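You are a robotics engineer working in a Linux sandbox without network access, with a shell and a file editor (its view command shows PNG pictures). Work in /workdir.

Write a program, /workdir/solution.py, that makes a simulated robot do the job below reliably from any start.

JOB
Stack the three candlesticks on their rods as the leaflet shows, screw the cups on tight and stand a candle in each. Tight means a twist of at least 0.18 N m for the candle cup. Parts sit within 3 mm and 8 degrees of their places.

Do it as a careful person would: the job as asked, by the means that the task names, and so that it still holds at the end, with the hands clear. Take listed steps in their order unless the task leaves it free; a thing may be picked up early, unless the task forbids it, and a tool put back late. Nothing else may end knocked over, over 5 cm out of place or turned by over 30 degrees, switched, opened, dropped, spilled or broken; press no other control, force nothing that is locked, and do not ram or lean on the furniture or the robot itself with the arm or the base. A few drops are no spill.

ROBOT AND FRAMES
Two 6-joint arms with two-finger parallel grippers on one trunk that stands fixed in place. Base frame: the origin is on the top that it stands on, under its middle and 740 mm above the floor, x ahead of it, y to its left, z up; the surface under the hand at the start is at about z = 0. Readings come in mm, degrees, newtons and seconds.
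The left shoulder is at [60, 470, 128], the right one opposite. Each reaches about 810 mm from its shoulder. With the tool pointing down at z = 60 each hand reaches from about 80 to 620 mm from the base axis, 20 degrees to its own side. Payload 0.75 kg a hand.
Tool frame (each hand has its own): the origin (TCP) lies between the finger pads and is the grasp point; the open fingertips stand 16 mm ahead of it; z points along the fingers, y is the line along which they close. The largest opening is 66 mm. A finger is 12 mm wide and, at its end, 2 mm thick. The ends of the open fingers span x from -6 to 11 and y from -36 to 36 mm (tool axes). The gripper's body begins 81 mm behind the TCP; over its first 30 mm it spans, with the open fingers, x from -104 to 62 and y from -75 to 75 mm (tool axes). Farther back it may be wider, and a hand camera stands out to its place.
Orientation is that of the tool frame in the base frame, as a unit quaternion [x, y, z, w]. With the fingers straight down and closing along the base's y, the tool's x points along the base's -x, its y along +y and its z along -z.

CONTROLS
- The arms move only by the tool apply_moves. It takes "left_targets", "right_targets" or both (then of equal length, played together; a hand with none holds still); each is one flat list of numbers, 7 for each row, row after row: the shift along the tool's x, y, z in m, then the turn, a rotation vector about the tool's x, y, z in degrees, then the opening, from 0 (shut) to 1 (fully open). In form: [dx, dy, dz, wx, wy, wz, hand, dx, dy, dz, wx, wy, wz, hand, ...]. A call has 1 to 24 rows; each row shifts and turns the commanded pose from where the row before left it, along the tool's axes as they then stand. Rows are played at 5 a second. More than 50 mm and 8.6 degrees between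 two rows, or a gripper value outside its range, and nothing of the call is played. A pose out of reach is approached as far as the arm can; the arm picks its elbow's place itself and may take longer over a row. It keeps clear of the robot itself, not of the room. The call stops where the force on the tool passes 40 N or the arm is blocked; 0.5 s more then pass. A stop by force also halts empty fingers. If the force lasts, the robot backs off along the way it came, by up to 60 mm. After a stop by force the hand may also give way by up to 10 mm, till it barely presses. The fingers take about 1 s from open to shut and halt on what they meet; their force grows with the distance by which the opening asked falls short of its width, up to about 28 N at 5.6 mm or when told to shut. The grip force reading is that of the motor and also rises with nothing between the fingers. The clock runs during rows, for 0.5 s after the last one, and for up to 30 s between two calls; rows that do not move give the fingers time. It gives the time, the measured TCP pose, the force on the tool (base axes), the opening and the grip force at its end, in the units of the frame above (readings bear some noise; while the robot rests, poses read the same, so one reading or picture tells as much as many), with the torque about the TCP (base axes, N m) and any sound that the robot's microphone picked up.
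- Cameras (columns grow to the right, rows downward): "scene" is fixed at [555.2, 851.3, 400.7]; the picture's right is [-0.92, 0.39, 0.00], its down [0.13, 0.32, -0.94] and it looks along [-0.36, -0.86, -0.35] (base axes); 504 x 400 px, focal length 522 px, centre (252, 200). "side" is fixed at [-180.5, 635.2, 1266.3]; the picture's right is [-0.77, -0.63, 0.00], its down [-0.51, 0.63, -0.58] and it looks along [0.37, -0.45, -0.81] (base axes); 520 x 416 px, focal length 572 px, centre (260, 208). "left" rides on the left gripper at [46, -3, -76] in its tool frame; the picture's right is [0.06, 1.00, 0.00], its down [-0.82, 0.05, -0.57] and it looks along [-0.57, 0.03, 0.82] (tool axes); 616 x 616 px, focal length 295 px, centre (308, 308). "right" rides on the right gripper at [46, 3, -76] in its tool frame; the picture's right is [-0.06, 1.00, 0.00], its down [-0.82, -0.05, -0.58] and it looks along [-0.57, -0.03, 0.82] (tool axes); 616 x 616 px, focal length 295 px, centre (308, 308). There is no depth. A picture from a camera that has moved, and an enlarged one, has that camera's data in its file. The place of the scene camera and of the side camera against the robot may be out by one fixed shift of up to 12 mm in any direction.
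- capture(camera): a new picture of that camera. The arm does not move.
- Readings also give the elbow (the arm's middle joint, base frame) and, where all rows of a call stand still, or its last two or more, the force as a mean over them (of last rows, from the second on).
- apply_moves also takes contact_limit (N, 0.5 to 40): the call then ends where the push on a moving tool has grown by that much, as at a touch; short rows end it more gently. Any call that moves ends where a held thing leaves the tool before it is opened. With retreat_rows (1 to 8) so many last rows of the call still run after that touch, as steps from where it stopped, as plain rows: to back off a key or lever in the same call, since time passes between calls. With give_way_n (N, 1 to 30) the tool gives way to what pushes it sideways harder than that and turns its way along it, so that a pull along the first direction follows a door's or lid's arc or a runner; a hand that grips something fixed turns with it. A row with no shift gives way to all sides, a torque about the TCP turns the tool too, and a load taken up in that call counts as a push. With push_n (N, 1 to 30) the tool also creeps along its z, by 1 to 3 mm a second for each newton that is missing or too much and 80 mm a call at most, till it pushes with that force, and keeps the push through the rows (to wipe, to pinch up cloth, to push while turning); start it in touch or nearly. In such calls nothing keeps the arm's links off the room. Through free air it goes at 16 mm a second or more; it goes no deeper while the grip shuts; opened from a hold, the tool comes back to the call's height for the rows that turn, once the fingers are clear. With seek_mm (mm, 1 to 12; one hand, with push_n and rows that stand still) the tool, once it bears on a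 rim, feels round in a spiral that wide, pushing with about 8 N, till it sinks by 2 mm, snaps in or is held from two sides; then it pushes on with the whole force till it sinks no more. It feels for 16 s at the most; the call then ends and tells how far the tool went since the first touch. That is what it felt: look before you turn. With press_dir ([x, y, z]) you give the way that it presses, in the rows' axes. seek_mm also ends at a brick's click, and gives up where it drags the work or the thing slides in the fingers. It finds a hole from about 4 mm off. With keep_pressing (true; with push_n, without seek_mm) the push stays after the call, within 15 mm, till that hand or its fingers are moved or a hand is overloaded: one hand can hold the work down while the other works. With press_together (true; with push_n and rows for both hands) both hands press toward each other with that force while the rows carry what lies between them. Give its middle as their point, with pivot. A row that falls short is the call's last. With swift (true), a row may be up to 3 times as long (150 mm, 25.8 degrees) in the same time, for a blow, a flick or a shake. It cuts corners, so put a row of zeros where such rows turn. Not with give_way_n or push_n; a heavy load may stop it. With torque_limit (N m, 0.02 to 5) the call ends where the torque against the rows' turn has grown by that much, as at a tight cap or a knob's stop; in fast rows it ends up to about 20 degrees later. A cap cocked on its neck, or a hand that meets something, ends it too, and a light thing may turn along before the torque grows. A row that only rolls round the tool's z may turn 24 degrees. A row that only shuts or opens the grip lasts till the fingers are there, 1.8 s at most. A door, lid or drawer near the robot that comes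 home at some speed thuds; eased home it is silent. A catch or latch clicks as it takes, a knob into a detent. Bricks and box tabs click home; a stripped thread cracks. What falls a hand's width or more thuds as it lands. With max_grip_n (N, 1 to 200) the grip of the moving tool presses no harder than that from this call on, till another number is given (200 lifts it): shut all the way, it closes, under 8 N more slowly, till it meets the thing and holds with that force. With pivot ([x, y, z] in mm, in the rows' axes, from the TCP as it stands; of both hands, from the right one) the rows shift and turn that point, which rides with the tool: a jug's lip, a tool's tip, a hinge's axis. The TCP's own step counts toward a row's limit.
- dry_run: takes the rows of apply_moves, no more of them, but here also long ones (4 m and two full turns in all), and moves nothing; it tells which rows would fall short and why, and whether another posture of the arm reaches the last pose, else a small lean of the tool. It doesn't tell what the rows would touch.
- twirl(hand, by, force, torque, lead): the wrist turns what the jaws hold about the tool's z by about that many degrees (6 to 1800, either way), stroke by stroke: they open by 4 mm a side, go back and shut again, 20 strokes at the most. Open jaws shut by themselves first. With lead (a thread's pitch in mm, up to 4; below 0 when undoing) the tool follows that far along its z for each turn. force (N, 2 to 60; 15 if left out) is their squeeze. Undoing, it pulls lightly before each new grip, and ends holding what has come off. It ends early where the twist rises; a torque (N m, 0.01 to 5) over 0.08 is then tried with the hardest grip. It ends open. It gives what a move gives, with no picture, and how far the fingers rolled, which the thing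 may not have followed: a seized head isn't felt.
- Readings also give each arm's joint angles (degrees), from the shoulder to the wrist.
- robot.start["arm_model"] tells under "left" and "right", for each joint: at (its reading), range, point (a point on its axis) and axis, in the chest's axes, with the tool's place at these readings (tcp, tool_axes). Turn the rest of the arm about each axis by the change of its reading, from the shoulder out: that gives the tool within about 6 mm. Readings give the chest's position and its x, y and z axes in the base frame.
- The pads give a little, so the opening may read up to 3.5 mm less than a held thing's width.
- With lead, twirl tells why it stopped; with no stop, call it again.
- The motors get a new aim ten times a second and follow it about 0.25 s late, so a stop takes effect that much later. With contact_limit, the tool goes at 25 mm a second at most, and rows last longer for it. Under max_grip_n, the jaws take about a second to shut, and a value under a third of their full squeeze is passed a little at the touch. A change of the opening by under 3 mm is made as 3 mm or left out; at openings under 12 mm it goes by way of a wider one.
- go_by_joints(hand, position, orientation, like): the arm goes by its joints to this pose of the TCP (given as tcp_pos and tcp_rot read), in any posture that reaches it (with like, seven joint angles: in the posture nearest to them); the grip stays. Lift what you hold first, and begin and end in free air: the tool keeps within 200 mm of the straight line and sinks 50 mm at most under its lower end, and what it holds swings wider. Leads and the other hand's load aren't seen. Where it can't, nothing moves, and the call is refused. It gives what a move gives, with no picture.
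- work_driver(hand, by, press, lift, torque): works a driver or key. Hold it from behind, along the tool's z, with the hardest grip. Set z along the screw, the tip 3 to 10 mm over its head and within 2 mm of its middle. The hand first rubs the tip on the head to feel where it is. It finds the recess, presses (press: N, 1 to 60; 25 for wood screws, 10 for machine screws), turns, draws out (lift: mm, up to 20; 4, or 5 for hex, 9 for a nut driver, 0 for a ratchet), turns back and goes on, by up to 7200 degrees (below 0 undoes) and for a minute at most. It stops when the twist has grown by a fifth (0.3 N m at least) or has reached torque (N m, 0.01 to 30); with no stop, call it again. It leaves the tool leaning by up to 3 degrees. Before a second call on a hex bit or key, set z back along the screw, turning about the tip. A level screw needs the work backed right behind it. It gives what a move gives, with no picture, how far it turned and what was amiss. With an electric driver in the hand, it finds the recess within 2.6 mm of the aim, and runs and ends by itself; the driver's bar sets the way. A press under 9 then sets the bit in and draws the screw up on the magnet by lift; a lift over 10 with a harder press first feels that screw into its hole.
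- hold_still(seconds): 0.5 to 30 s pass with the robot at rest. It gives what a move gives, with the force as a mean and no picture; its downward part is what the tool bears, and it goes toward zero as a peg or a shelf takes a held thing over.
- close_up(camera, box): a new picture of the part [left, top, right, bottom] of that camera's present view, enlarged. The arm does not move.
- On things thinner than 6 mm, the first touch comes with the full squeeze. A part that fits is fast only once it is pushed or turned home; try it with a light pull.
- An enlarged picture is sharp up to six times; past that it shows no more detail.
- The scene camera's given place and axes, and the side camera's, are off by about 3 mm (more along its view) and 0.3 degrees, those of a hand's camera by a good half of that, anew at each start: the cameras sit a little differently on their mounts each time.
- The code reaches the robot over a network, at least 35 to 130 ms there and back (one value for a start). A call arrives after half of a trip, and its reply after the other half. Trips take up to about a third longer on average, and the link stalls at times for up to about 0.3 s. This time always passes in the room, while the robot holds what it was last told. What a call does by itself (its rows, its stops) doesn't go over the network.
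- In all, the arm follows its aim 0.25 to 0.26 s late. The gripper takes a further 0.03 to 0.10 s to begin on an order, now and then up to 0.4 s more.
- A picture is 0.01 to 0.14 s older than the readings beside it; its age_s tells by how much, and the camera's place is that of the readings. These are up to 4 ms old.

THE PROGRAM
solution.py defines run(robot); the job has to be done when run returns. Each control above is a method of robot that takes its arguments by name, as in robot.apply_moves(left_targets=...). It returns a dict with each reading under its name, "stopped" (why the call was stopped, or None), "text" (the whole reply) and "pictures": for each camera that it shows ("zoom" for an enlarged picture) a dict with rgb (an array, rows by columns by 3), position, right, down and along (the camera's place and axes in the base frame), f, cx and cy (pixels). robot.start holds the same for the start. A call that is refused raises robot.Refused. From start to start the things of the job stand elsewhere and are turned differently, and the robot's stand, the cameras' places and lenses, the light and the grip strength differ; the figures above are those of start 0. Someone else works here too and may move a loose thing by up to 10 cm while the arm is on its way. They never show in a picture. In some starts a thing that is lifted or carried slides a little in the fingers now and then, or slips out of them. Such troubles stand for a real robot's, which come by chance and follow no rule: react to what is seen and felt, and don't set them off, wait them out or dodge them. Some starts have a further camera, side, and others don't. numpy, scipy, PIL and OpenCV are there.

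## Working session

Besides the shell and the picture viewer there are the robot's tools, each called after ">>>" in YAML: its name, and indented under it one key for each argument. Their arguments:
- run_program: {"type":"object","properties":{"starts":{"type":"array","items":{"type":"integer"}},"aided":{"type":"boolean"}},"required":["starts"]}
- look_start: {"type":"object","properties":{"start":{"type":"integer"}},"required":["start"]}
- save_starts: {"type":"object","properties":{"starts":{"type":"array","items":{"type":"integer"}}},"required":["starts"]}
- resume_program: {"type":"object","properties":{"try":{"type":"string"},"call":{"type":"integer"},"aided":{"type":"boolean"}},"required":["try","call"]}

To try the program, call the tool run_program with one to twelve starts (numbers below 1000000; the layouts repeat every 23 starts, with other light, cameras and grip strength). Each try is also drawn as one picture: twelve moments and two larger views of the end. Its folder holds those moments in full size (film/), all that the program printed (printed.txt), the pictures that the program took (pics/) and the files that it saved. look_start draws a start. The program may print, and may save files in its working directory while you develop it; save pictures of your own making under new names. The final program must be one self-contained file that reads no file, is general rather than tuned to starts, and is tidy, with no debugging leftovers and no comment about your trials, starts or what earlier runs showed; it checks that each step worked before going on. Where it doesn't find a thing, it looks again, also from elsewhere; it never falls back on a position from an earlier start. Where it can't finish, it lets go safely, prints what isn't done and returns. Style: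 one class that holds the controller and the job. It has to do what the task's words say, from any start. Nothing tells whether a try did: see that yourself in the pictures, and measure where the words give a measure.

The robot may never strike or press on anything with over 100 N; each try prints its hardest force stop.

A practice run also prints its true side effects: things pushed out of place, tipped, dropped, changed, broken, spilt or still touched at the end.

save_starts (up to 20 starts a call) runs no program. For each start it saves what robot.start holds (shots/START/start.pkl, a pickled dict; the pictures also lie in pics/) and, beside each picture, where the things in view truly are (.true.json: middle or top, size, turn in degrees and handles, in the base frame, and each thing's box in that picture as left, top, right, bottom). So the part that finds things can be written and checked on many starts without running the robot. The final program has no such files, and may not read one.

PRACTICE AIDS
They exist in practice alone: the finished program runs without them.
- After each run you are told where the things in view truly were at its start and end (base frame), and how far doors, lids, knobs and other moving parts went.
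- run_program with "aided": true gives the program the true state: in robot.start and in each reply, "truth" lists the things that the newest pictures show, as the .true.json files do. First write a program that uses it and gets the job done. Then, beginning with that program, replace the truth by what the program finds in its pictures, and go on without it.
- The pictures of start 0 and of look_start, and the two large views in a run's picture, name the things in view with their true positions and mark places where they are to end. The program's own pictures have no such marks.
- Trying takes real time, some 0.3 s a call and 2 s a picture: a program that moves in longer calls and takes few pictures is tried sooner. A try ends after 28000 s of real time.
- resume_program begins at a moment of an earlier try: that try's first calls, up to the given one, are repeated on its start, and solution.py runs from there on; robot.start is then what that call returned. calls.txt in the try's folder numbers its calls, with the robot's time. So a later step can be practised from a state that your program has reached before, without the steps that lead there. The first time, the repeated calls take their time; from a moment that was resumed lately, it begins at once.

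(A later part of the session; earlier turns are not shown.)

```bash
cd /workdir && cat src/10_head* src/20_model* src/25_motion*
```

```text
"""Builds the candlestick set with two arms and their hand cameras.

The arms survey the table and calibrate themselves on the parts they see. Each part is then
measured from close by, picked up, measured in the fingers, put on its rod and looked at again.
Lengths are in mm; angles are in radians inside the arm model and in degrees elsewhere.
"""
from contextlib import suppress
from functools import lru_cache, partial
from itertools import chain, product
from types import SimpleNamespace as Record

import cv2
import numpy as np
from numpy.lib.stride_tricks import sliding_window_view
from scipy.ndimage import gaussian_filter1d
from scipy.optimize import linear_sum_assignment
from scipy.spatial.distance import pdist, squareform
from scipy.spatial.transform import Rotation

UP = np.array([0.0, 0.0, 1.0])

# The arms.
SIDE = {"left": 1, "right": -1}
SHOULDER = {hand: np.array([60.0, 470.0 * side, 128.0]) for hand, side in SIDE.items()}
UPPER_ARM, FOREARM, TOOL, BEND = 305.85, 300.0, 199.7, np.radians(11.22)
WAIST = {"left": (-76, 64), "right": (-64, 76)}
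LOW = {hand: np.radians([low, -95, 27, -150, 12, -166]) for hand, (low, _) in WAIST.items()}
HIGH = {hand: np.radians([high, 66, 170, 150, 122, 166]) for hand, (_, high) in WAIST.items()}
SLACK = np.radians([0.8, 3, 10, 3, 3, 3])  # How far a move may pass the limits that plans keep to.
FULL_GAP, FINGER_TIP, PAD_X, PALM = 66.0, 16.0, 2.0, 81.0
GIVE = 5.7e-6  # How far the shoulder and the elbow give under a load of 1 N mm.
FINGER_CORNER = np.array([8.7, 0.0, 14.5])

# The hand as balls (x, y, z, radius) in tool axes; a finger's y counts from its pad.
FINGER = np.array([(-2.7, 1.5, 14, 1.5), (7.2, 1.5, 14, 1.5), (-4, 4, 0, 4), (8, 4, 0, 4),
                   (-10, 7, -20, 7), (12, 7, -20, 7), (-18, 11, -42, 11), (0, 11, -42, 11),
                   (18, 11, -42, 11), (-15, 12, -65, 12), (15, 12, -65, 12)])
BODY = np.array([(x, y, -95, 14) for x in (-12, 12) for y in (-62, -38, -13, 13, 38, 62)]
                + [(x, y, -101, 14) for x in (-45, -73, -102) for y in (-10, 10)]
                + [(x, y, z, 11) for x, z in ((55, -74), (63, -88)) for y in (-14, 14)]
                + [(-92, 0, -125, 24), (-50, 0, -125, 24), (42, 0, -108, 22), (0, 0, -130, 42),
                   (0, 0, -165, 42), (0, 0, -200, 44)])
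# The forearm as balls (share of the way from the wrist to the elbow, radius).
FOREARM_BALLS = np.array([(0.15, 36), (0.3, 36), (0.5, 36), (0.7, 36), (0.95, 40), (1.15, 45)])
BERTH = 7.0

# Places to look from, as x, y, z, heading and lean of the left hand; the right one mirrors them.
PARKING = (260, 470, 290, 0, 0)
LOOKOUTS = [(180, 270, 300, 0, 0), (290, 250, 300, 0, 8), (400, 230, 300, 0, 14),
            (400, 400, 280, 10, 10), (260, 420, 260, -10, 0), (300, 300, 270, -90, 5),
            (300, 120, 270, -70, 15), (250, 100, 270, -10, 0), (380, 120, 270, -30, 10),
            (360, 200, 260, 100, 5), (330, 220, 270, -150, 0), (330, 470, 260, 60, 0)]

# The set. The leaflet's steps name a kind of part and the rods that get one (1 is the middle).
STEPS = [("foot", (0, 1, 2)), ("spool", (1,)), ("large bead", (0, 1, 2)), ("disc", (0, 1, 2)),
         ("small bead", (1,)), ("plate", (0, 1, 2)), ("cup", (0, 1, 2)), ("candle", (0, 1, 2))]
COUNT = {kind: len(rods) for kind, rods in STEPS}
MAT_TOP, PLANK_TOP, RACK_TOP, LEAFLET_TOP = 9.0, 41.0, 41.0, 270.0
WALL_GAP = 190.0
MAT_SIZE, PLANK_SIZE, RACK_SIZE, LEAFLET_WIDTH = (900, 350), (300, 90), (175, 40), 420
LEAFLET_SLOPE = np.tan(np.radians(30))
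ROD_SPACING, ROD_TIPS = 100.0, (130.0, 185.0, 130.0)
CUP_DEPTH, THREAD_LEAD_IN = 16.0, 7.0
# Twists in N m: the one that shows that a cup has met its plate, and those to tighten it with.
SNUG, TIGHT = 0.08, (0.26, 0.26, 0.23, 0.2, 0.18)
PRESS = 7  # The newtons with which the hand keeps the plank down while it turns a cup.


def bored(outside):
    """The section (radius, height about the middle) of a turned part with a chamfered bore."""
    top = outside[-1][1]
    return np.array([(4.5, 1), (5.5, 0), *outside, (5.5, top), (4.5, top - 1)]) - [0, top / 2]


def arc(radius, flat, rise, base, start):
    """A rounded flank that ends in a flat of the given radius."""
    angles = np.linspace(start, 1, 7 - 6 * start) * np.arccos(flat / radius)
    return list(zip(radius * np.cos(angles), base + rise * np.sin(angles) / np.sin(angles[-1])))


SECTION = {
    "foot": bored([(27, 0), (27, 8.4), (25, 10.5), *arc(22, 12, 13.5, 10.5, 0)]),
    "spool": bored([(19, 0), (20, 1), (20, 8), (11, 8), (11, 26), (20, 26), (20, 33), (19, 34)]),
    "large bead": bored(arc(19, 10.15, 16, 16, -1)),
    "disc": bored([(20, 0), (22, 2), (22, 10), (20, 12)]),
    "small bead": bored(arc(14, 9.3, 10.5, 10.5, -1)),
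    "plate": bored([(26, 0), (27, 1), (27, 9), (26, 10)]),
    "cup": np.array([(0, -9), (3.5, -9), (3.5, -15.5), (5, -17), (12, -17), (16.1, -13), (16.1, 15),
                     (17, 15), (17, 17), (12.4, 17), (11.4, 16), (11.4, 1), (0, 1)]),
    "candle": np.array([(0, -40), (11, -40), (11, 29.6), (3, 40), (0, 40)]),
    "rod": np.array([(0, -30), (4.02, -30), (4.02, -14), (4, -14), (4, -2.7), (2.94, 0), (0, 0)]),
    "ball": np.array([(18.5 * np.sin(t), -18.5 * np.cos(t)) for t in np.linspace(0, np.pi, 17)]),
}
RADIUS = {kind: section[:, 0].max() for kind, section in SECTION.items()}
HALF = {kind: section[:, 1].max() for kind, section in SECTION.items()}
BEADS = ("large bead", "small bead")
REVERSIBLE = ("spool", "disc", "plate", *BEADS)

# Where the pads touch a part: along its axis from its middle, and along the fingers from the TCP.
GRIP = {"foot": (-6.8, 13.5), "spool": (12, 9), "large bead": (0, 6), "disc": (0.5, 12.5),
        "small bead": (0, 9), "plate": (0.5, 13.5), "cup": (7.5, 6), "candle": (19, 11),
        "rod": (-55, 8)}
# The angles between the fingers and a part's axis with which it may be held.
TILTS = (0, 10, 20, 30, 40, 50, 60, 75, 90, 115, 135, -15, -40, -50, -75, -90, -115, -135)
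HOVER = 50.0

# Colours against the mat: range of brightness, then middle and spread of warmth and of redness.
COLOUR = {
    "foot": (-0.2, 1.0, -0.31, 0.07, -0.01, 0.03),
    "spool": (-0.9, 0.8, -0.38, 0.16, -0.165, 0.06),
    "large bead": (-0.6, 0.8, 0.05, 0.15, -0.035, 0.04),
    "disc": (-1.6, -0.15, -0.42, 0.10, 0.01, 0.06),
    "small bead": (-1.5, 0.2, 0.42, 0.25, 0.36, 0.14),
    "plate": (-0.4, 1.0, -0.42, 0.07, 0.0, 0.03),
    "cup": (-2.4, -0.3, -0.38, 0.13, 0.01, 0.08),
    "candle": (-0.3, 1.0, -0.22, 0.09, -0.03, 0.03),
}

# The plan view of the table: its corner, the size of a cell and the number of cells.
PLAN_CORNER, PLAN_CELL, PLAN_SHAPE = np.array([20.0, -720.0]), 2.5, (576, 296)
MARGIN = 80


def unit(v):
    v = np.asarray(v, float)
    return v / np.maximum(np.linalg.norm(v, axis=-1, keepdims=True), 1e-9)


def cross(a, b):
    return a[..., [1, 2, 0]] * b[..., [2, 0, 1]] - a[..., [2, 0, 1]] * b[..., [1, 2, 0]]


def turn(axis, angle):
    """Rotation matrices about axis 0, 1 or 2 for an array of angles in radians."""
    angle = np.asarray(angle, float)
    i, j = (axis + 1) % 3, (axis + 2) % 3
    out = np.zeros(angle.shape + (3, 3))
    out[..., axis, axis] = 1
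    out[..., i, i] = out[..., j, j] = np.cos(angle)
    out[..., j, i] = np.sin(angle)
    out[..., i, j] = -out[..., j, i]
    return out


def frame(axis, toward=(1, 0.01, 0.02)):
    """Axes with z along `axis` and x as near to `toward` as may be."""
    z = unit(axis)
    y = unit(cross(z, np.asarray(toward, float) + 1e-6))
    return np.array([cross(y, z), y, z]).T


def angle_between(a, b):
    return np.degrees(np.arccos(np.clip(unit(a) @ unit(b), -1, 1)))


def swing(a, b):
    """The least rotation that takes direction a to direction b."""
    return Rotation.from_rotvec(unit(cross(a, b)) * np.radians(angle_between(a, b))).as_matrix()


def cone(axis, width, step):
    """Directions about `step` degrees apart, up to `width` degrees from the axis."""
    count = int(4 * np.pi / np.radians(step) ** 2)
    z = 1 - (2 * np.arange(count) + 1) / count
    z = z[z > np.cos(np.radians(width))]
    around, r = np.arange(len(z)) * 2.39996, np.sqrt(1 - z * z)
    return np.vstack([unit(axis), np.c_[r * np.cos(around), r * np.sin(around), z] @ frame(axis).T])


def ring(count, span=360):
    """Level directions, evenly spaced."""
    return turn(2, np.radians(np.arange(count) * span / count))[:, :, 0]


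def facing_down(heading, lean=0.0):
    """The tool pointing down, its camera behind it and its fingers leaning ahead."""
    return turn(2, np.radians(heading)) @ turn(1, np.pi - np.radians(lean))


def prism(centre, top, radius=0.0, size=(0, 0), yaw=0.0, slope=0.0):
    """An obstacle that stands on the table: a rounded box, which may lean along its second side."""
    return np.array([centre[0], centre[1], top, radius, size[0] / 2, size[1] / 2, yaw, slope])


# About where the robot lets no hand go, round each arm's base.
KEEP_OUT = {hand: prism(SHOULDER[hand] + [42, 0, 0], 78, 60, (0, 57)) for hand in SIDE}


def distances(points, prisms):
    """From each of the points to each of the prisms; below zero inside."""
    x, y, top, radius, half_length, half_width, yaw, slope = np.float32(prisms).reshape(-1, 8).T
    px, py, pz = np.moveaxis(np.float32(points)[..., None], -2, 0)
    u = abs((px - x) * np.cos(yaw) + (py - y) * np.sin(yaw)) - half_length
    v = abs((py - y) * np.cos(yaw) - (px - x) * np.sin(yaw) - slope * pz) - half_width

    def corner(a, b):
        return np.hypot(np.maximum(a, 0), np.maximum(b, 0)) + np.minimum(np.maximum(a, b), 0)

    return corner(corner(u, v) - radius, pz - top)


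def within(section, r, z):
    """Which of the points (r, z) lie inside the section."""
    a, b = section, np.roll(section, -1, 0)
    z = z[..., None]
    slope = (b[:, 0] - a[:, 0]) / np.where(b[:, 1] == a[:, 1], 1, b[:, 1] - a[:, 1])
    crossed = ((a[:, 1] > z) != (b[:, 1] > z)) & (a[:, 0] + (z - a[:, 1]) * slope > r[..., None])
    return crossed.sum(-1) % 2 == 1


@lru_cache(None)
def contour(kind, polar, distance):
    """A turned part's visible creases and silhouette in its own axes: points, tangents and
    the length of picture line that they stand for, summed up."""
    section = SECTION[kind]
    eye = distance * np.array([max(np.sin(np.radians(polar)), 1e-5), 0, np.cos(np.radians(polar))])
    edge = np.roll(section, -1, 0) - section
    along = unit(edge)
    normal = along[:, ::-1] * [1, -1]
    gap, rows = 0.5 if kind == "rod" else 1.0, []
    for i, (r, z) in enumerate(section):
        if r < 0.3:
            continue
        count = int(r * 2 * np.pi / gap)
        around = (np.arange(count) + 0.5) * 2 * np.pi / count
        before, after = (n[0] * (eye[0] * np.cos(around) - r) + n[1] * (eye[2] - z) > 0
                         for n in (normal[i - 1], normal[i]))
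        crease = along[i - 1] @ along[i] < (0.72 if kind in BEADS else 0.93)
        shown = before | after if crease else before != after
        rows += [(r, z, angle, 0, 0, 1) for angle in around[shown]]
        if normal[i, 0] < 0.05:
            continue
        count = max(1, round(np.linalg.norm(edge[i]) / gap))
        r, z = (section[i] + edge[i] * (np.arange(count)[:, None] + 0.5) / count).T
        cosine = (r - normal[i, 1] * (eye[2] - z) / normal[i, 0]) / eye[0]
        rows += [(r[k], z[k], side * np.arccos(cosine[k]), *along[i], 0)
                 for side in (1, -1) for k in np.nonzero(abs(cosine) < 0.95)[0]]
    r, z, angle, outward, upward, round_ = np.array(rows).T
    c, s = np.cos(angle), np.sin(angle)
    points = np.c_[r * c, r * s, z]
    tangents = np.c_[outward * c - round_ * s, outward * s + round_ * c, upward]
    rays = unit(eye - points)
    sight = points[:, None] + rays[:, None] * np.geomspace(1, 64, 24)[:, None]
    hidden = within(section, np.hypot(sight[..., 0], sight[..., 1]), sight[..., 2]).sum(1) > 1
    shown = ~hidden & ((z > -29.9) | (kind != "rod"))
    apart = squareform(pdist(rays[shown] * distance, "sqeuclidean")) / gap**2
    return points[shown], tangents[shown], np.cumsum(1.4 / np.exp(-apart / 0.6).sum(1))


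class CandlestickBuilder:
    """The controller of both arms and the job that they do."""

    def __init__(self, robot):
        self.robot = robot
        self.state = robot.start
        self.random = np.random.default_rng(0)
        self.arms = {hand: self.new_arm(hand) for hand in SIDE}
        self.parts, self.rods, self.groups = [], [], []
        self.rods_known, self.lost, self.chosen, self.shunned = False, [], [], []
        self.mat = self.plank = prism((350, 0), 0.0)
        self.fixtures = [prism((350, 0), max(ROD_TIPS), size=(600, 1200))]
        columns, rows = np.meshgrid(np.arange(PLAN_SHAPE[1]), np.arange(PLAN_SHAPE[0]))
        self.cells = np.dstack([columns, rows]) * PLAN_CELL + PLAN_CORNER

    def new_arm(self, hand):
        picture = self.state["pictures"][hand]
        position, rotation = self.read_pose(hand)
        axes = np.array([picture["right"], picture["down"], picture["along"]])
        left, _, right = np.linalg.svd(axes @ rotation)
        return Record(
            eye=(picture["position"] - position) @ rotation, gaze=left @ right,
            eye_shift=np.zeros(3), errors=np.zeros((4, 6)), mat_colour=np.zeros(3),
            fingers=np.zeros(picture["rgb"].shape[:2], bool), lens=picture,
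            aim=None, command=None, trim=np.zeros(3), heading=np.ones(6), farthest=np.zeros(6),
            gap=FULL_GAP, load=None, parked=False)

    # ---- The arm model -------------------------------------------------------------------

    @staticmethod
    def links(hand, q):
        """Elbow, wrist, TCP and tool axes of a flawless arm at joint angles q."""
        waist = turn(2, q[..., 0])
        elbow = SHOULDER[hand] + (waist @ turn(1, q[..., 1] + BEND))[..., 2] * UPPER_ARM
        forearm = waist @ turn(1, q[..., 1] + q[..., 2] - np.pi / 2)
        wrist = elbow + forearm[..., 0] * FOREARM
        tool = forearm @ turn(0, q[..., 3]) @ turn(1, q[..., 4]) @ turn(0, q[..., 5])
        tool = tool @ turn(1, np.pi / 2)
        return elbow, wrist, wrist + tool[..., 2] * TOOL, tool

    @staticmethod
    def angles(hand, position, rotation):
        """Joint angles of a flawless arm; out of reach, its elbow comes out straight."""
        x, y, z = np.moveaxis(position - rotation[..., 2] * TOOL - SHOULDER[hand], -1, 0)
        span = np.sqrt(x * x + y * y + z * z)
        inner = np.clip((UPPER_ARM**2 + span**2 - FOREARM**2) / (2 * UPPER_ARM * span), -1, 1)
        knee = np.clip((UPPER_ARM**2 + FOREARM**2 - span**2) / (2 * UPPER_ARM * FOREARM), -1, 1)
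        waist = np.arctan2(y, x)
        shoulder = np.arctan2(np.hypot(x, y), z) - np.arccos(inner) - BEND
        elbow = BEND + np.pi - np.arccos(knee)
        forearm = turn(2, waist) @ turn(1, shoulder + elbow - np.pi / 2)
        m = np.swapaxes(forearm, -1, -2) @ rotation @ turn(1, -np.pi / 2)
        return np.stack([waist, shoulder, elbow, np.arctan2(m[..., 1, 0], -m[..., 2, 0]),
                         np.arccos(np.clip(m[..., 0, 0], -1, 1)),
                         np.arctan2(m[..., 0, 1], m[..., 0, 2])], -1)

    def pose(self, hand, q, errors=None):
        """Where the tool truly is when the joints read q."""
        errors = self.arms[hand].errors if errors is None else errors
        true = q + errors[0] + errors[1] * np.sin(q) + errors[2] * np.cos(q)
        position, rotation = self.links(hand, true)[2:]
        base = Rotation.from_rotvec(errors[3, :3]).as_matrix()
        position = (position - SHOULDER[hand]) @ base.T + SHOULDER[hand] + errors[3, 3:]
        return position, base @ rotation

    def solve(self, hand, position, rotation, slack=0.0):
        """The joint readings that put the tool at a true pose, and whether they can be had."""
        errors = self.arms[hand].errors
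        base = Rotation.from_rotvec(errors[3, :3]).as_matrix()
        position = (position - SHOULDER[hand] - errors[3, 3:]) @ base + SHOULDER[hand]
        q = true = self.angles(hand, position, base.T @ rotation)
        for _ in range(3):
            q = true - errors[0] - errors[1] * np.sin(q) - errors[2] * np.cos(q)
        low, high = LOW[hand] - slack * SLACK, HIGH[hand] + slack * SLACK
        return q, ((q > low) & (q < high)).all(-1) & (true[..., 2] > low[2] - 0.04)

    def read_pose(self, hand):
        return (np.array(self.state[hand + "_tcp_pos"]),
                Rotation.from_quat(self.state[hand + "_tcp_rot"]).as_matrix())

    def joints(self, hand):
        return self.angles(hand, *self.read_pose(hand))

    def tool(self, hand):
        return self.pose(hand, self.joints(hand))

    def finger_gap(self, hand):
        return self.state[hand + "_finger_gap"]

    # ---- Moving the soft joints ----------------------------------------------------------

    @staticmethod
    def lag(q, heading):
        """How far the joints rest from their command, by their load and the way they moved."""
        elbow = UPPER_ARM * np.sin(q[1] + BEND)
        lean = np.sin(q[1] + q[2] + q[4])
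        load = (2.46 * elbow + 1.5 * FOREARM * np.sin(q[1] + q[2]) + 77 * lean) / 100
        sag = np.array([0, 0.135 + 0.1425 * load, 0.35, 0, 0.6 * lean, 0])
        play = np.array([0.12, 0.485 + 0.0625 * load, 0.33, 0.08, 0.18, 0.2])
        return np.radians(sag - play * heading)

    def step_sizes(self, hand, path):
        """The length of each step of a joint path, as a share of the longest row."""
        position, rotation = self.links(hand, path)[2:]
        turns = Rotation.from_matrix(np.swapaxes(rotation[:-1], 1, 2) @ rotation[1:]).magnitude()
        shifts = np.linalg.norm(np.diff(position, axis=0), axis=1)
        rolls_only = abs(np.diff(path[:, :5], axis=0)).max(1) < 1e-9
        return np.maximum(shifts / 48, np.degrees(turns) / np.where(rolls_only, 23, 8.2))

    def paced(self, hand, corners, speed, ease=True):
        """A joint path through the corners, in steps of at most `speed` rows."""
        path = np.vstack([np.linspace(a, b, 8, endpoint=False)
                          for a, b in zip(corners, corners[1:])] + [corners[-1]])
        run = np.r_[0, np.cumsum(self.step_sizes(hand, path) + 1e-9)]
        count = np.arange(1, int(run[-1] / speed) + (4 if ease else 2))
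        pace = np.minimum(np.minimum(count, count[::-1] * 0.75), 3) if ease else count * 0 + 1.0
        marks = np.cumsum(pace) / pace.sum() * run[-1]
        return np.array([np.interp(marks, run, column) for column in path.T]).T

    def play(self, hand, commands, **options):
        """Sends commanded joint angles as rows; gives the reason if they were cut short."""
        arm = self.arms[hand]
        commands = np.vstack([arm.command, commands])
        counts = np.ceil(self.step_sizes(hand, commands) * 1.02 + 1e-6).astype(int)
        commands = np.vstack([arm.command] + [np.linspace(a, b, count + 1)[1:] for a, b, count
                                              in zip(commands, commands[1:], counts)])
        position, rotation = self.links(hand, commands)[2:]
        back = np.swapaxes(rotation[:-1], 1, 2)
        rows = np.c_[np.einsum("nij,nj->ni", back, np.diff(position, axis=0)) / 1000,
                     Rotation.from_matrix(back @ rotation[1:]).as_rotvec(degrees=True),
                     np.full(len(back), arm.gap / FULL_GAP)]
        arm.parked, arm.command = False, commands[-1]
        for first in range(0, len(rows), 24):
            targets = {hand + "_targets": rows[first:first + 24].ravel().tolist()}
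            self.state = self.robot.apply_moves(**targets, **options)
            if self.state["stopped"] or "out of reach" in self.state["text"]:
                self.take_stock(hand)
                return self.state["stopped"] or "out of reach"
        return None

    def take_stock(self, hand):
        """Goes on from the joint readings, after a move that the robot ended by itself."""
        arm = self.arms[hand]
        arm.aim = arm.farthest = self.joints(hand)
        arm.command, arm.trim = arm.aim - self.lag(arm.aim, 0), np.zeros(3)

    def relax(self, hand, push=0.0, shift=0.0):
        """Has the joints bear the arm's weight where they are, or at a shift from there.

        With a push, they also press down with about that many newtons.
        """
        arm, (position, rotation) = self.arms[hand], self.tool(hand)
        q = self.solve(hand, position + shift, rotation)[0]
        reach = np.linalg.norm((position - SHOULDER[hand])[:2])
        levers = np.array([0, reach, reach - UPPER_ARM * np.sin(q[1] + BEND), 0, 0, 0])
        arm.aim = arm.farthest = q + push * levers * GIVE
        arm.trim = np.zeros(3)
        self.play(hand, [arm.aim - self.lag(arm.aim, 0)] * (1 + round(push)))

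    def twist(self, hand, angle, speed, **options):
        """Rolls the wrist alone to an angle."""
        arm = self.arms[hand]
        arm.aim = arm.farthest = np.append(arm.aim[:5], angle)
        path = self.paced(hand, [arm.command, np.append(arm.command[:5], angle)], speed)
        return self.play(hand, path, **options)

    def drive(self, hand, corners, speed=0.8, **options):
        """Takes the joints through the corners, making up for their sag and their play."""
        arm, commands = self.arms[hand], []
        for q in self.paced(hand, [arm.aim, *corners], speed):
            ahead = (q - arm.farthest) * arm.heading
            arm.heading = np.where(ahead < -0.0007, -arm.heading, arm.heading)
            arm.farthest = np.where((ahead > 0) | (ahead < -0.0007), q, arm.farthest)
            commands.append(q - self.lag(q, arm.heading))
        arm.aim = corners[-1]
        return self.play(hand, commands + commands[-1:], **options)

    def line(self, hand, position, rotation, speed=0.4, **options):
        """Moves the tool straight to a true pose, with the trim that the last moves called for."""
        arm = self.arms[hand]
        start, facing = self.pose(hand, arm.aim)
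        shift, turned = position + arm.trim - start, Rotation.from_matrix(rotation @ facing.T)
        shares = np.linspace(0, 1, int(np.linalg.norm(shift) / 10) + 2)[1:, None]
        facings = Rotation.from_rotvec(shares * turned.as_rotvec()).as_matrix() @ facing
        corners = self.solve(hand, start + shares * shift, facings)[0]
        corners = np.clip(corners, LOW[hand] - SLACK, HIGH[hand] + SLACK)
        return self.drive(hand, list(corners), speed, **options)

    def sync(self, hand):
        """Makes the commanded pose known again, in free air."""
        arm = self.arms[hand]
        self.take_stock(hand)
        position, rotation = self.links(hand, arm.command)[2:]
        with suppress(self.robot.Refused):
            self.state = self.robot.go_by_joints(
                hand=hand, position=position.tolist(), like=self.state[hand + "_joint angles"],
                orientation=Rotation.from_matrix(rotation).as_quat().tolist())

    def set_gap(self, hand, gap, **options):
        """Opens or shuts the fingers and waits for them."""
        arm = self.arms[hand]
        arm.gap = min(gap, FULL_GAP)
        self.play(hand, [arm.command] * 2, **options)
```

```bash
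cd /workdir && cat src/30_vision* src/40_survey*
```

```text
    # ---- Pictures ------------------------------------------------------------------------

    def view_of(self, hand, picture):
        """A picture of a hand camera, with the joint readings at which it was taken."""
        return self.register(Record(hand=hand, q=self.joints(hand), rgb=picture["rgb"], f=picture["f"],
                                    middle=np.array([picture["cx"], picture["cy"]])))

    def capture(self, hand):
        return self.view_of(hand, self.robot.capture(camera=hand)["pictures"][hand])

    def enlarge(self, hand, centre, reach):
        """An enlarged picture of all within `reach` of a point; None if that is out of view."""
        lens = self.view_of(hand, self.arms[hand].lens)
        size = lens.rgb.shape[0]
        middle = self.project(lens, centre)
        if self.depth(lens, centre) < 40 or middle.min() < 0 or middle.max() > size:
            return None
        rim = self.project(lens, centre + reach * ring(12) @ frame(centre - lens.eye).T)
        side = int(np.clip(np.ptp(rim, axis=0).max(), size / 6 + 1, size))
        corner = np.clip((rim.min(0) + rim.max(0) - side) / 2, 0, size - side).astype(int)
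        reply = self.robot.close_up(camera=hand, box=[*corner.tolist(), *(corner + side).tolist()])
        return self.view_of(hand, reply["pictures"]["zoom"])

    def register(self, view):
        """Gives the view its camera's true place, as far as the calibration knows it."""
        arm = self.arms[view.hand]
        view.tcp, view.tool = self.pose(view.hand, view.q)
        view.eye = view.tcp + view.tool @ (arm.eye + arm.eye_shift)
        view.axes = arm.gaze @ view.tool.T
        return view

    @staticmethod
    def project(view, points):
        seen = (points - view.eye) @ view.axes.T
        return seen[..., :2] / np.maximum(seen[..., 2:], 1e-3) * view.f + view.middle

    @staticmethod
    def ray(view, pixel):
        return np.append((pixel - view.middle) / view.f, 1) @ view.axes

    @staticmethod
    def depth(view, points):
        return (points - view.eye) @ view.axes[2]

    def cut_out(self, view, centre, reach, grain):
        """The picture within `reach` of a point, with pixels no finer than `grain` mm."""
        corners = self.project(view, centre + reach * cone(UP, 180, 40))
        size = np.array(view.rgb.shape[1::-1])
        low = np.clip(corners.min(0) - 4, 0, size - 16).astype(int)
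        high = np.clip(corners.max(0) + 4, low + 16, size).astype(int)
        rgb = view.rgb[low[1]:high[1], low[0]:high[0]]
        scale = min(1.0, max(self.depth(view, centre) / view.f / grain, 0.1))
        rgb = cv2.resize(rgb, None, fx=scale, fy=scale, interpolation=cv2.INTER_AREA)
        return Record(**{**vars(view), "rgb": rgb, "f": view.f * scale,
                         "middle": (view.middle - low) * scale})

    def tint(self, view):
        """Brightness, warmth and redness of each pixel against the mat."""
        r, g, b = cv2.split(np.log(cv2.blur(view.rgb.astype(np.float32), (3, 3)) + 8))
        tint = np.dstack([(r + g + b) / 3, r - b, r - g - 0.45 * (r - b)])
        return tint - self.arms[view.hand].mat_colour.astype(np.float32)

    @staticmethod
    def likeness(tint, kind):
        dark, bright, warm, warm_spread, red, red_spread = COLOUR[kind]
        off = ((tint[..., 1] - warm) / warm_spread) ** 2 + ((tint[..., 2] - red) / red_spread) ** 2
        return np.exp(-off / 2) * ((tint[..., 0] > dark) & (tint[..., 0] < bright))

    def flatten(self, view, image, height, farthest=520):
        """An image laid onto the plan view at some height, and the cells that it covers."""
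        points = np.dstack([self.cells, np.full(PLAN_SHAPE, height)])
        pixels = (self.project(view, points) - 0.5).astype(np.float32)
        free = cv2.remap(np.uint8(~self.arms[view.hand].fingers), pixels, None, cv2.INTER_NEAREST)
        covered = (free > 0) & (np.linalg.norm(points - view.eye, axis=-1) < farthest)
        return cv2.remap(image.astype(np.float32), pixels, None, cv2.INTER_LINEAR), covered

    # ---- Fitting a part's outline to a picture -------------------------------------------

    def outline(self, view, kind, centre, axis, gap=2.0):
        """A part's outline: offsets from its centre, pixels and their normals."""
        sight = view.eye - centre
        axes = frame(axis, sight)
        distance = 1.25 ** round(np.log(np.linalg.norm(sight)) / np.log(1.25))
        points, tangents, length = contour(kind, 3 * round(angle_between(sight, axis) / 3), distance)
        taken = np.searchsorted(length, np.arange(gap / 2, length[-1], gap))
        points, tangents = points[taken] @ axes.T, tangents[taken] @ axes.T
        pixels = self.project(view, centre + points)
        ahead = unit(self.project(view, centre + points + tangents * 0.1) - pixels)
        return points, pixels, ahead[:, ::-1] * [1, -1]

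    @staticmethod
    def edges(view, blur):
        """Edge strength times the cosine and the sine of twice the edge's direction."""
        light = cv2.GaussianBlur(np.log(view.rgb.astype(np.float32) + 25), (0, 0), blur)
        gx, gy = cv2.Scharr(light, -1, 1, 0) / 32, cv2.Scharr(light, -1, 0, 1) / 32
        cosine, sine = (gx * gx - gy * gy).mean(2), (2 * gx * gy).mean(2)
        power = np.hypot(cosine, sine) + 1e-12
        around = cv2.blur(np.sqrt(power), (7, 7))
        ridge = np.maximum(np.sqrt(power) - 0.8 * around, 0)
        weight = ridge / (ridge + max(0.006, np.median(around)) + 0.5 * around) / power
        return cosine * weight, sine * weight

    def soft_edges(self, view):
        return [np.pad(cv2.GaussianBlur(m, (0, 0), 1), MARGIN) for m in self.edges(view, 0.8)]

    @staticmethod
    def doubled(normals):
        x, y = np.moveaxis(normals, -1, 0)
        return x * x - y * y, 2 * x * y

    def sweep(self, edges, pixels, normals, reach):
        """The best score of an outline shifted by up to `reach` pixels, and that shift."""
        at = np.floor(pixels).astype(int) - reach + MARGIN
        inside = ((at >= 0) & (at < np.array(edges[0].shape[::-1]) - 2 * reach)).all(1)
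        size = (2 * reach + 1,) * 2
        scores = sum(np.tensordot(weight[inside].astype(np.float32),
                                  sliding_window_view(m, size)[at[inside, 1], at[inside, 0]], 1)
                     for m, weight in zip(edges, self.doubled(normals)))
        row, column = np.unravel_index(scores.argmax(), size)
        return scores[row, column] / len(pixels), np.array([column, row]) - reach

    def refine(self, view, edges, kind, centre, axis, spreads, upright=False):
        """Moves and turns an outline onto the edges."""
        size, half = np.linalg.norm(SECTION[kind], axis=1).max(), 30
        for spread in spreads:
            points, pixels, normals = self.outline(view, kind, centre, axis)
            scale = spread * view.f / self.depth(view, centre)
            step = max(0.35, scale / 10)
            across = pixels[:, None] + normals[:, None] * np.arange(-half, half + 1)[:, None] * step
            across = (across - 0.5).astype(np.float32)
            profiles = sum(cv2.remap(m, across, None, cv2.INTER_LINEAR) * weight[:, None]
                           for m, weight in zip(edges, self.doubled(normals)))
            sight = centre - view.eye
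            shifts = np.array([*frame(sight).T[:2], sight / RADIUS[kind]])
            tilts = frame(axis).T[:2] / size * (not upright)
            moves = [*shifts, cross(tilts[0], points), cross(tilts[1], points)]
            slopes = np.array([((self.project(view, centre + points + m * 0.01) - pixels)
                                * normals).sum(1) for m in moves]) * 100 / step
            values, vectors = np.linalg.eigh(slopes @ slopes.T / len(points))
            whiten = (vectors / np.sqrt(values + values.max() * 0.03)).T
            rows, best = np.arange(len(points)), np.zeros(5)

            def score(trials, table):
                whole, rest = np.divmod(np.clip(trials @ slopes + half, 0, 2 * half - 1e-3), 1)
                whole = whole.astype(int)
                return table[rows, whole] * (1 - rest) + table[rows, whole + 1] * rest

            for width in np.geomspace(scale / step * 0.35, 0.15, 8):
                trials = best + self.random.normal(size=(100, 5)) @ whiten * width
                table = gaussian_filter1d(profiles, max(width * 1.2, 0.7), axis=1)
                best = trials[np.argsort(-score(trials, table).mean(1))[:10]].mean(0)
            centre = centre + best[:3] @ shifts
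            axis = unit(axis + cross(best[3:] @ tilts, axis))
        scores, ends = score(best, profiles), abs(points @ axis) > 0.8 * HALF[kind]
        return Record(kind=kind, centre=centre, axis=axis, score=scores.mean(),
                      evidence=(scores - 0.15).sum(), ends=scores @ ends / max(ends.sum(), 1))

    def bore_axis(self, view, edges, kind, centre, near):
        """A bead's axis, near one of those given, that puts its bore's mouth best onto the edges."""
        axes = cone(view.eye - centre, 90, 3)
        axes = axes[abs(axes @ np.transpose(near)).max(1) > 0.94, None]
        first = unit(cross(axes, np.array([1, 0.01, 0.02])))
        outward = first * ring(24)[:, :1] + cross(axes, first) * ring(24)[:, 1:2]
        mouth = centre + axes * (HALF[kind] - 0.5) + outward * 4.8
        pixels = self.project(view, mouth)
        ahead = unit(self.project(view, mouth + cross(axes, outward) * 0.1) - pixels)
        at = (pixels + MARGIN - 0.5).astype(np.float32)
        scores = sum(cv2.remap(m, at, None, cv2.INTER_LINEAR) * weight
                     for m, weight in zip(edges, self.doubled(ahead)))
        return axes[scores.sum(1).argmin(), 0]

    def match(self, view, kind, guess, axes, reach, scales, upright=False):
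        """The pose near a guess, and about one of the axes, whose outline fits the picture best."""
        extent = np.linalg.norm(SECTION[kind], axis=1).max() * 1.15 + reach
        coarse = self.cut_out(view, guess, extent, 0.3 if kind == "rod" else 0.7)
        edges, depth = self.soft_edges(coarse), self.depth(view, guess)
        reach = min(int(reach * coarse.f / depth) + 1, MARGIN - 10)
        trials = []
        for scale, axis in product(scales, axes):
            centre = view.eye + (guess - view.eye) * scale
            _, pixels, normals = self.outline(coarse, kind, centre, axis, 3.5)
            score, shift = self.sweep(edges, pixels, normals, reach)
            ray = self.ray(coarse, self.project(coarse, centre) + shift)
            trials.append((score * np.sqrt(len(pixels)), view.eye + ray * depth * scale, axis))
        trials.sort(key=lambda trial: -trial[0])
        if kind in BEADS:
            trials.insert(0, (*trials[0][:2], self.bore_axis(coarse, edges, kind, trials[0][1], axes)))
        fine = self.cut_out(view, trials[0][1], extent, 0.08 if kind == "rod" else 0.15)
        edges = self.edges(fine, 1.0 if depth / fine.f < 0.5 else 0.8)
        first = 0.6 if kind == "rod" else 1.2
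        fit = max((self.refine(fine, edges, kind, *trial[1:], (first,), upright)
                   for trial in trials[:5]), key=lambda fit: fit.evidence)
        fit = self.refine(fine, edges, kind, fit.centre, fit.axis, (first * 0.7, first * 0.35), upright)
        fit.colour = self.colour_match(coarse, kind, fit.centre, fit.axis)
        return fit

    def locate(self, view, kind, guess, axes, reach, scales=(0.95, 1, 1.05), upright=False):
        """Fits a part's pose to a picture; a candle that may lie either way round is tried both ways."""
        fit = self.match(view, kind, guess, axes, reach, scales, upright)
        if kind == "candle" and abs(fit.axis[2]) < 0.5 and (axes @ fit.axis).min() < -0.8:
            level = unit(fit.axis * [1, 1, 0])
            fits = [self.match(view, kind, fit.centre, [level * side], 16, (0.93, 0.965, 1, 1.035, 1.07))
                    for side in (1, -1)]
            fit = max([fit, *fits], key=lambda fit: fit.score + fit.ends)
            fit.score = min(fit.score, 2 * fit.ends - 0.3 + 40 / view.f)  # A pale strip has no ends.
        if kind in REVERSIBLE and fit.axis[2] < 0:
            fit.axis = -fit.axis
        fit.view, fit.seen = view, view.axes @ (fit.centre - view.eye)
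        fit.seen_axis = view.axes @ fit.axis
        return fit

    def inspect(self, hand, kind, guess, axes, reach, least=0.19, colour=0.0, **options):
        """Takes an enlarged picture of a part and fits its pose; None if it is not there."""
        view = self.enlarge(hand, guess, np.linalg.norm(SECTION[kind], axis=1).max() + reach)
        fit = view and self.locate(view, kind, guess, axes, reach, **options)
        return fit if fit and fit.score > least and fit.colour >= colour else None

    def colour_match(self, view, kind, centre, axis):
        """How well the colours within an outline suit the kind of part, from 0 to 1."""
        mask = np.zeros(view.rgb.shape[:2], np.uint8)
        pixels = self.outline(view, kind, centre, axis, 4.0)[1]
        cv2.fillConvexPoly(mask, cv2.convexHull(np.clip(pixels, -999, 1999).astype(np.int32)), 1)
        if kind not in COLOUR or not mask.any():
            return 1.0
        return float(self.likeness(self.tint(view)[mask > 0], kind).mean())

    # ---- Finding parts in a wide picture -------------------------------------------------

    def patches(self, view, likeness, radius, height):
        """Places where a patch of about that radius stands out in a likeness map."""
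        plan, covered = self.flatten(view, likeness, height)
        plan = plan * covered
        inner, outer = (round(radius * k / PLAN_CELL) | 1 for k in (1.5, 3.6))
        contrast = cv2.blur(plan, (inner, inner)) - cv2.blur(plan, (outer, outer))
        contrast = cv2.GaussianBlur(contrast, (0, 0), 1.5)
        peaks = (contrast > 0.17) & (contrast == cv2.dilate(contrast, np.ones((outer, outer))))
        return [np.append(cell, height) for cell in self.cells[peaks & covered]]

    def round_shapes(self, view, height):
        """Places where the edges show a ball of a large bead's size."""
        edges, found = self.soft_edges(view), []
        covered = self.flatten(view, view.rgb[..., 0], height)[1]
        near = cv2.dilate(np.uint8(covered), np.ones((21, 21)))[::24, ::24] > 0
        for cell in self.cells[::24, ::24][near]:
            centre = np.append(cell, height)
            depth = max(self.depth(view, centre), 60)
            outline = self.outline(view, "ball", centre, view.eye - centre, 3.0)
            score, shift = self.sweep(edges, *outline[1:], min(int(36 * view.f / depth), 60))
            ray = self.ray(view, self.project(view, centre) + shift)
            point = view.eye + ray * (height - view.eye[2]) / min(ray[2], -0.1)
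            if score > 0.11 and all(np.linalg.norm(point - other) > 10 for other in found):
                found.append(point)
        return found

    @staticmethod
    def postures(kind):
        """The axes about which a loose part of this kind can rest."""
        if kind == "candle":
            return np.vstack([cone(UP, 30, 8), ring(45)])
        if kind in BEADS:
            return cone(UP, 90, 25)
        axes = [cone(UP, 30, 13)]
        if kind not in REVERSIBLE:
            axes.append(-UP)
        if kind in ("cup", "spool"):
            axes.append(ring(18) if kind == "cup" else ring(9, 180))
        return np.vstack(axes)

    def guesses(self, view, kind, tint, level):
        """Where a part may rest at about a level: a centre, the axes to try and how far to search."""
        likeness, axes = self.likeness(tint, kind), self.postures(kind)
        if kind == "candle":
            return ([(tip - UP * 34, axes[axes[:, 2] > 0.5], 22)
                     for tip in self.patches(view, likeness, 10, level + 72)]
                    + [(middle, axes[axes[:, 2] < 0.5], 32)
                       for middle in self.patches(view, likeness, 16, level + 4)])
        if kind == "large bead":
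            smooth = cv2.blur(likeness, (15, 15))
            pixels = [(p, np.clip(self.project(view, p), 0, len(smooth) - 1).astype(int))
                      for p in self.round_shapes(view, level + 13)]
            return [(p, axes, 6) for p, (column, row) in pixels if smooth[row, column] > 0.35]
        places = self.patches(view, likeness, RADIUS[kind], level - 2 + HALF[kind])
        return [(place, axes, 10) for place in places]

    def in_sight(self, view, fit):
        """The share of a part's outline that is in the picture and clear of the fingers."""
        fingers = self.arms[view.hand].fingers
        pixels = self.outline(view, fit.kind, fit.centre, fit.axis, 4.0)[1]
        inside = ((pixels > 0) & (pixels < fingers.shape[::-1])).all(1)
        column, row = pixels[inside].astype(int).T
        return (~fingers[row, column]).sum() / len(pixels)

    @staticmethod
    def distinct(fits):
        """Of the fits that lie on one line of sight, the best."""
        kept = []
        for fit in sorted(fits, key=lambda fit: -fit.evidence * fit.colour ** 0.5):
            if all(np.linalg.norm(cross(unit(fit.seen), other.seen)) > 16 for other in kept):
                kept.append(fit)
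        return kept

    def spot(self, view, kinds, wanted=lambda point: True, levels=(MAT_TOP,)):
        """The parts of these kinds in the wide picture just taken, each confirmed enlarged."""
        tint, rough, sure = self.tint(view), [], []
        for kind, level in product(kinds, levels):
            for guess, axes, reach in self.guesses(view, kind, tint, level):
                if 70 < guess[0] < 600 and abs(guess[1]) < 650 and wanted(guess):
                    fit = self.locate(view, kind, guess, axes, reach, (0.95, 1.03))
                    if (fit.score > 0.235 and fit.colour > 0.2 and self.in_sight(view, fit) > 0.8
                            and np.linalg.norm(fit.seen) < 480):
                        rough.append(fit)
        for fit in self.distinct(rough):
            close = self.enlarge(view.hand, fit.centre, HALF[fit.kind] + RADIUS[fit.kind] + 8)
            if close is None:
                continue
            rivals = [other for other in rough if other.evidence > 0.6 * fit.evidence
                      and np.linalg.norm(cross(unit(fit.seen), other.seen)) < 16]
            for rival in {other.kind: other for other in rivals + [fit]}.values():
                axes = np.vstack([rival.axis, self.postures(rival.kind)])
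                sure.append(self.locate(close, rival.kind, rival.centre, axes, 8, (0.97, 1.02)))
            close.rgb = None
        return self.distinct([fit for fit in sure if fit.score > 0.22 and fit.colour > 0.2])

    # ---- Calibration ---------------------------------------------------------------------

    def calibrate_camera(self, hand, views):
        """Finds the open fingers in the pictures, and from them where the camera sits."""
        arm, view = self.arms[hand], views[0]
        stack = np.sort([np.log(v.rgb[..., 0] + 8.0) for v in views], 0)
        backlit = np.exp(stack[len(views) // 2:].mean(0)).astype(np.float32)
        rays, levels = [], []
        for side in (-1, 1):
            corner = view.tcp + view.tool @ (FINGER_CORNER + [0, side * FULL_GAP / 2, 0])
            left, top = self.project(view, corner).astype(int) - 30
            patch = cv2.resize(backlit[top:top + 60, left:left + 60], None, fx=4, fy=4,
                               interpolation=cv2.INTER_CUBIC)
            levels.append(np.percentile(patch, [8, 60]).mean())
            rows, columns = np.nonzero(patch < levels[-1])
            ahead = -rows - 0.8 * side * columns
            tip = ahead > ahead.max() - 2
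            pixel = (np.array([columns[tip].mean(), rows[tip].mean()]) + 0.5) / 4 + [left, top]
            rays.append(self.ray(view, pixel) @ view.tool)
        lengths = np.linalg.lstsq(np.array([-rays[0], rays[1]]).T, [0, FULL_GAP, 0], rcond=None)[0]
        shift = FINGER_CORNER - arm.eye - lengths @ rays / 2
        if np.linalg.norm(shift) < 9:
            arm.eye_shift = shift
        dark = np.uint8(backlit < np.mean(levels))
        dark[:200] = 0
        dark = cv2.morphologyEx(dark, cv2.MORPH_CLOSE, np.ones((61, 61)))
        arm.fingers = cv2.dilate(dark, np.ones((7, 7))) > 0
        middle = (abs(self.cells[..., 0] - 345) < 135) & (abs(self.cells[..., 1] + 40) < 340)
        flats = [self.flatten(v, self.tint(v), MAT_TOP) for v in views]
        arm.mat_colour += np.median(np.vstack([tint[seen & middle] for tint, seen in flats]), 0)

    @staticmethod
    def resting_height(kind, axis):
        """The height of a part's centre over its lowest point."""
        r, z = SECTION[kind].T
        return (r * np.hypot(axis[0], axis[1]) - z * axis[2]).max()

    def expected_height(self, thing):
        """The height at which the centre of an upright thing should be."""
        if thing.kind == "rod":
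            return min(ROD_TIPS, key=lambda tip: abs(tip - thing.centre[2]))
        return HALF[thing.kind] + (self.floor(thing.centre) if self.rods else MAT_TOP)

    def update(self, sighting):
        """Brings a sighting up to date with the calibration."""
        view = self.register(sighting.view)
        sighting.centre = view.eye + sighting.seen @ view.axes
        sighting.axis = sighting.seen_axis @ view.axes

    @staticmethod
    def weight(sighting):
        return sighting.score ** 2 * 400 / np.linalg.norm(sighting.seen)

    def group(self, sightings, radius):
        """Gathers sightings of the same part, the best supported part first."""
        def same(a, b):
            offset = a.centre - b.centre
            return a.kind == b.kind and np.linalg.norm(offset * [1, 1, 0.5]) < radius

        weights = np.array([self.weight(s) for s in sightings])
        linked = np.array([[same(a, b) for b in sightings] for a in sightings])
        left, groups = np.ones(len(sightings), bool), []
        while left.any():
            support = (linked & left) @ weights * left
            members = linked[support.argmax()] & left
            left &= ~members
            seen = [sightings[i] for i in np.nonzero(members)[0]]
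            agreed = [sum(self.weight(b) for b in seen if abs(a.axis @ b.axis) > 0.99) for a in seen]
            best = seen[int(np.argmax(agreed + weights[members]))]
            axes = [s.axis * np.sign(s.axis @ best.axis) * self.weight(s)
                    for s in seen if abs(s.axis @ best.axis) > 0.99]
            groups.append(Record(
                kind=best.kind, sightings=seen, support=support.max(), axis=unit(sum(axes)),
                centre=np.average([s.centre for s in seen], 0, weights[members])))
        return groups

    def adjust(self, groups, rounds=6):
        """Fits both arms' errors so that all sightings of each part agree."""
        sightings = [s for g in groups for s in g.sightings]
        owner = np.array([i for i, g in enumerate(groups) for _ in g.sightings])
        seen = np.array([s.seen for s in sightings])
        distance = np.linalg.norm(seen, axis=1)
        across = np.array([frame(v).T for v in seen])
        sure = np.array([min(s.score / 0.35, 1) ** 2 for s in sightings])
        size = np.array([RADIUS[s.kind] for s in sightings])
        lateral = 0.25 + distance / 700
        radial = lateral * (1 + distance / size / 4)
        scale = sure[:, None] / np.c_[lateral, lateral, radial]
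        flat = np.array([g.axis[2] > 0.99 for g in groups])
        rest = np.array([self.expected_height(g) for g in groups])
        prior = np.radians([[1.0, 2, 2.5, 2.5, 2.5, 2.5], [0.6] * 6, [0.6] * 6, [0.6] * 6])
        prior[3, 3:] = 5.0
        prior = np.tile(prior.ravel(), 2)
        picks = {hand: np.array([s.view.hand == hand for s in sightings]) for hand in SIDE}
        q = np.array([s.view.q for s in sightings])

        def residuals(x):
            centres, local = x[48:].reshape(-1, 3), np.zeros_like(seen)
            for errors, (hand, pick) in zip((x[:48] * prior).reshape(2, 4, 6), picks.items()):
                arm = self.arms[hand]
                position, rotation = self.pose(hand, q[pick], errors)
                offset = np.einsum("nij,ni->nj", rotation, centres[owner[pick]] - position)
                local[pick] = (offset - arm.eye - arm.eye_shift) @ arm.gaze.T
            misfit = np.einsum("nij,nj->ni", across, local - seen) * scale
            return np.r_[misfit.ravel(), (centres[:, 2] - rest)[flat] / 0.5, x[:48]]

        x = np.r_[np.ravel([arm.errors for arm in self.arms.values()]) / prior,
                  np.ravel([g.centre for g in groups])]
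        for tolerance in np.geomspace(12, 1.5, rounds):
            now = residuals(x)
            slopes = np.array([residuals(x + step) - now for step in np.eye(len(x)) * 1e-3]).T * 1e3
            trust = 1 / (1 + (now / tolerance) ** 2)
            trust[-48:] = 1
            weighted = slopes.T * trust
            x -= np.linalg.solve(weighted @ slopes + np.eye(len(x)) * 1e-5, weighted @ now)
        for arm, errors in zip(self.arms.values(), (x[:48] * prior).reshape(2, 4, 6)):
            arm.errors = errors
        for group, centre in zip(groups, x[48:].reshape(-1, 3)):
            group.centre = centre
        for sighting in sightings:
            self.update(sighting)

    def calibrate_arms(self, sightings):
        """Calibrates both arms on the sightings, and gives the parts that these show."""
        for radius in (40, 20, 10):
            groups = [g for g in self.group(sightings, radius) if len(g.sightings) > 1]
            self.adjust(groups)
            for sighting in sightings:
                self.update(sighting)
        return self.group(sightings, 12)
```

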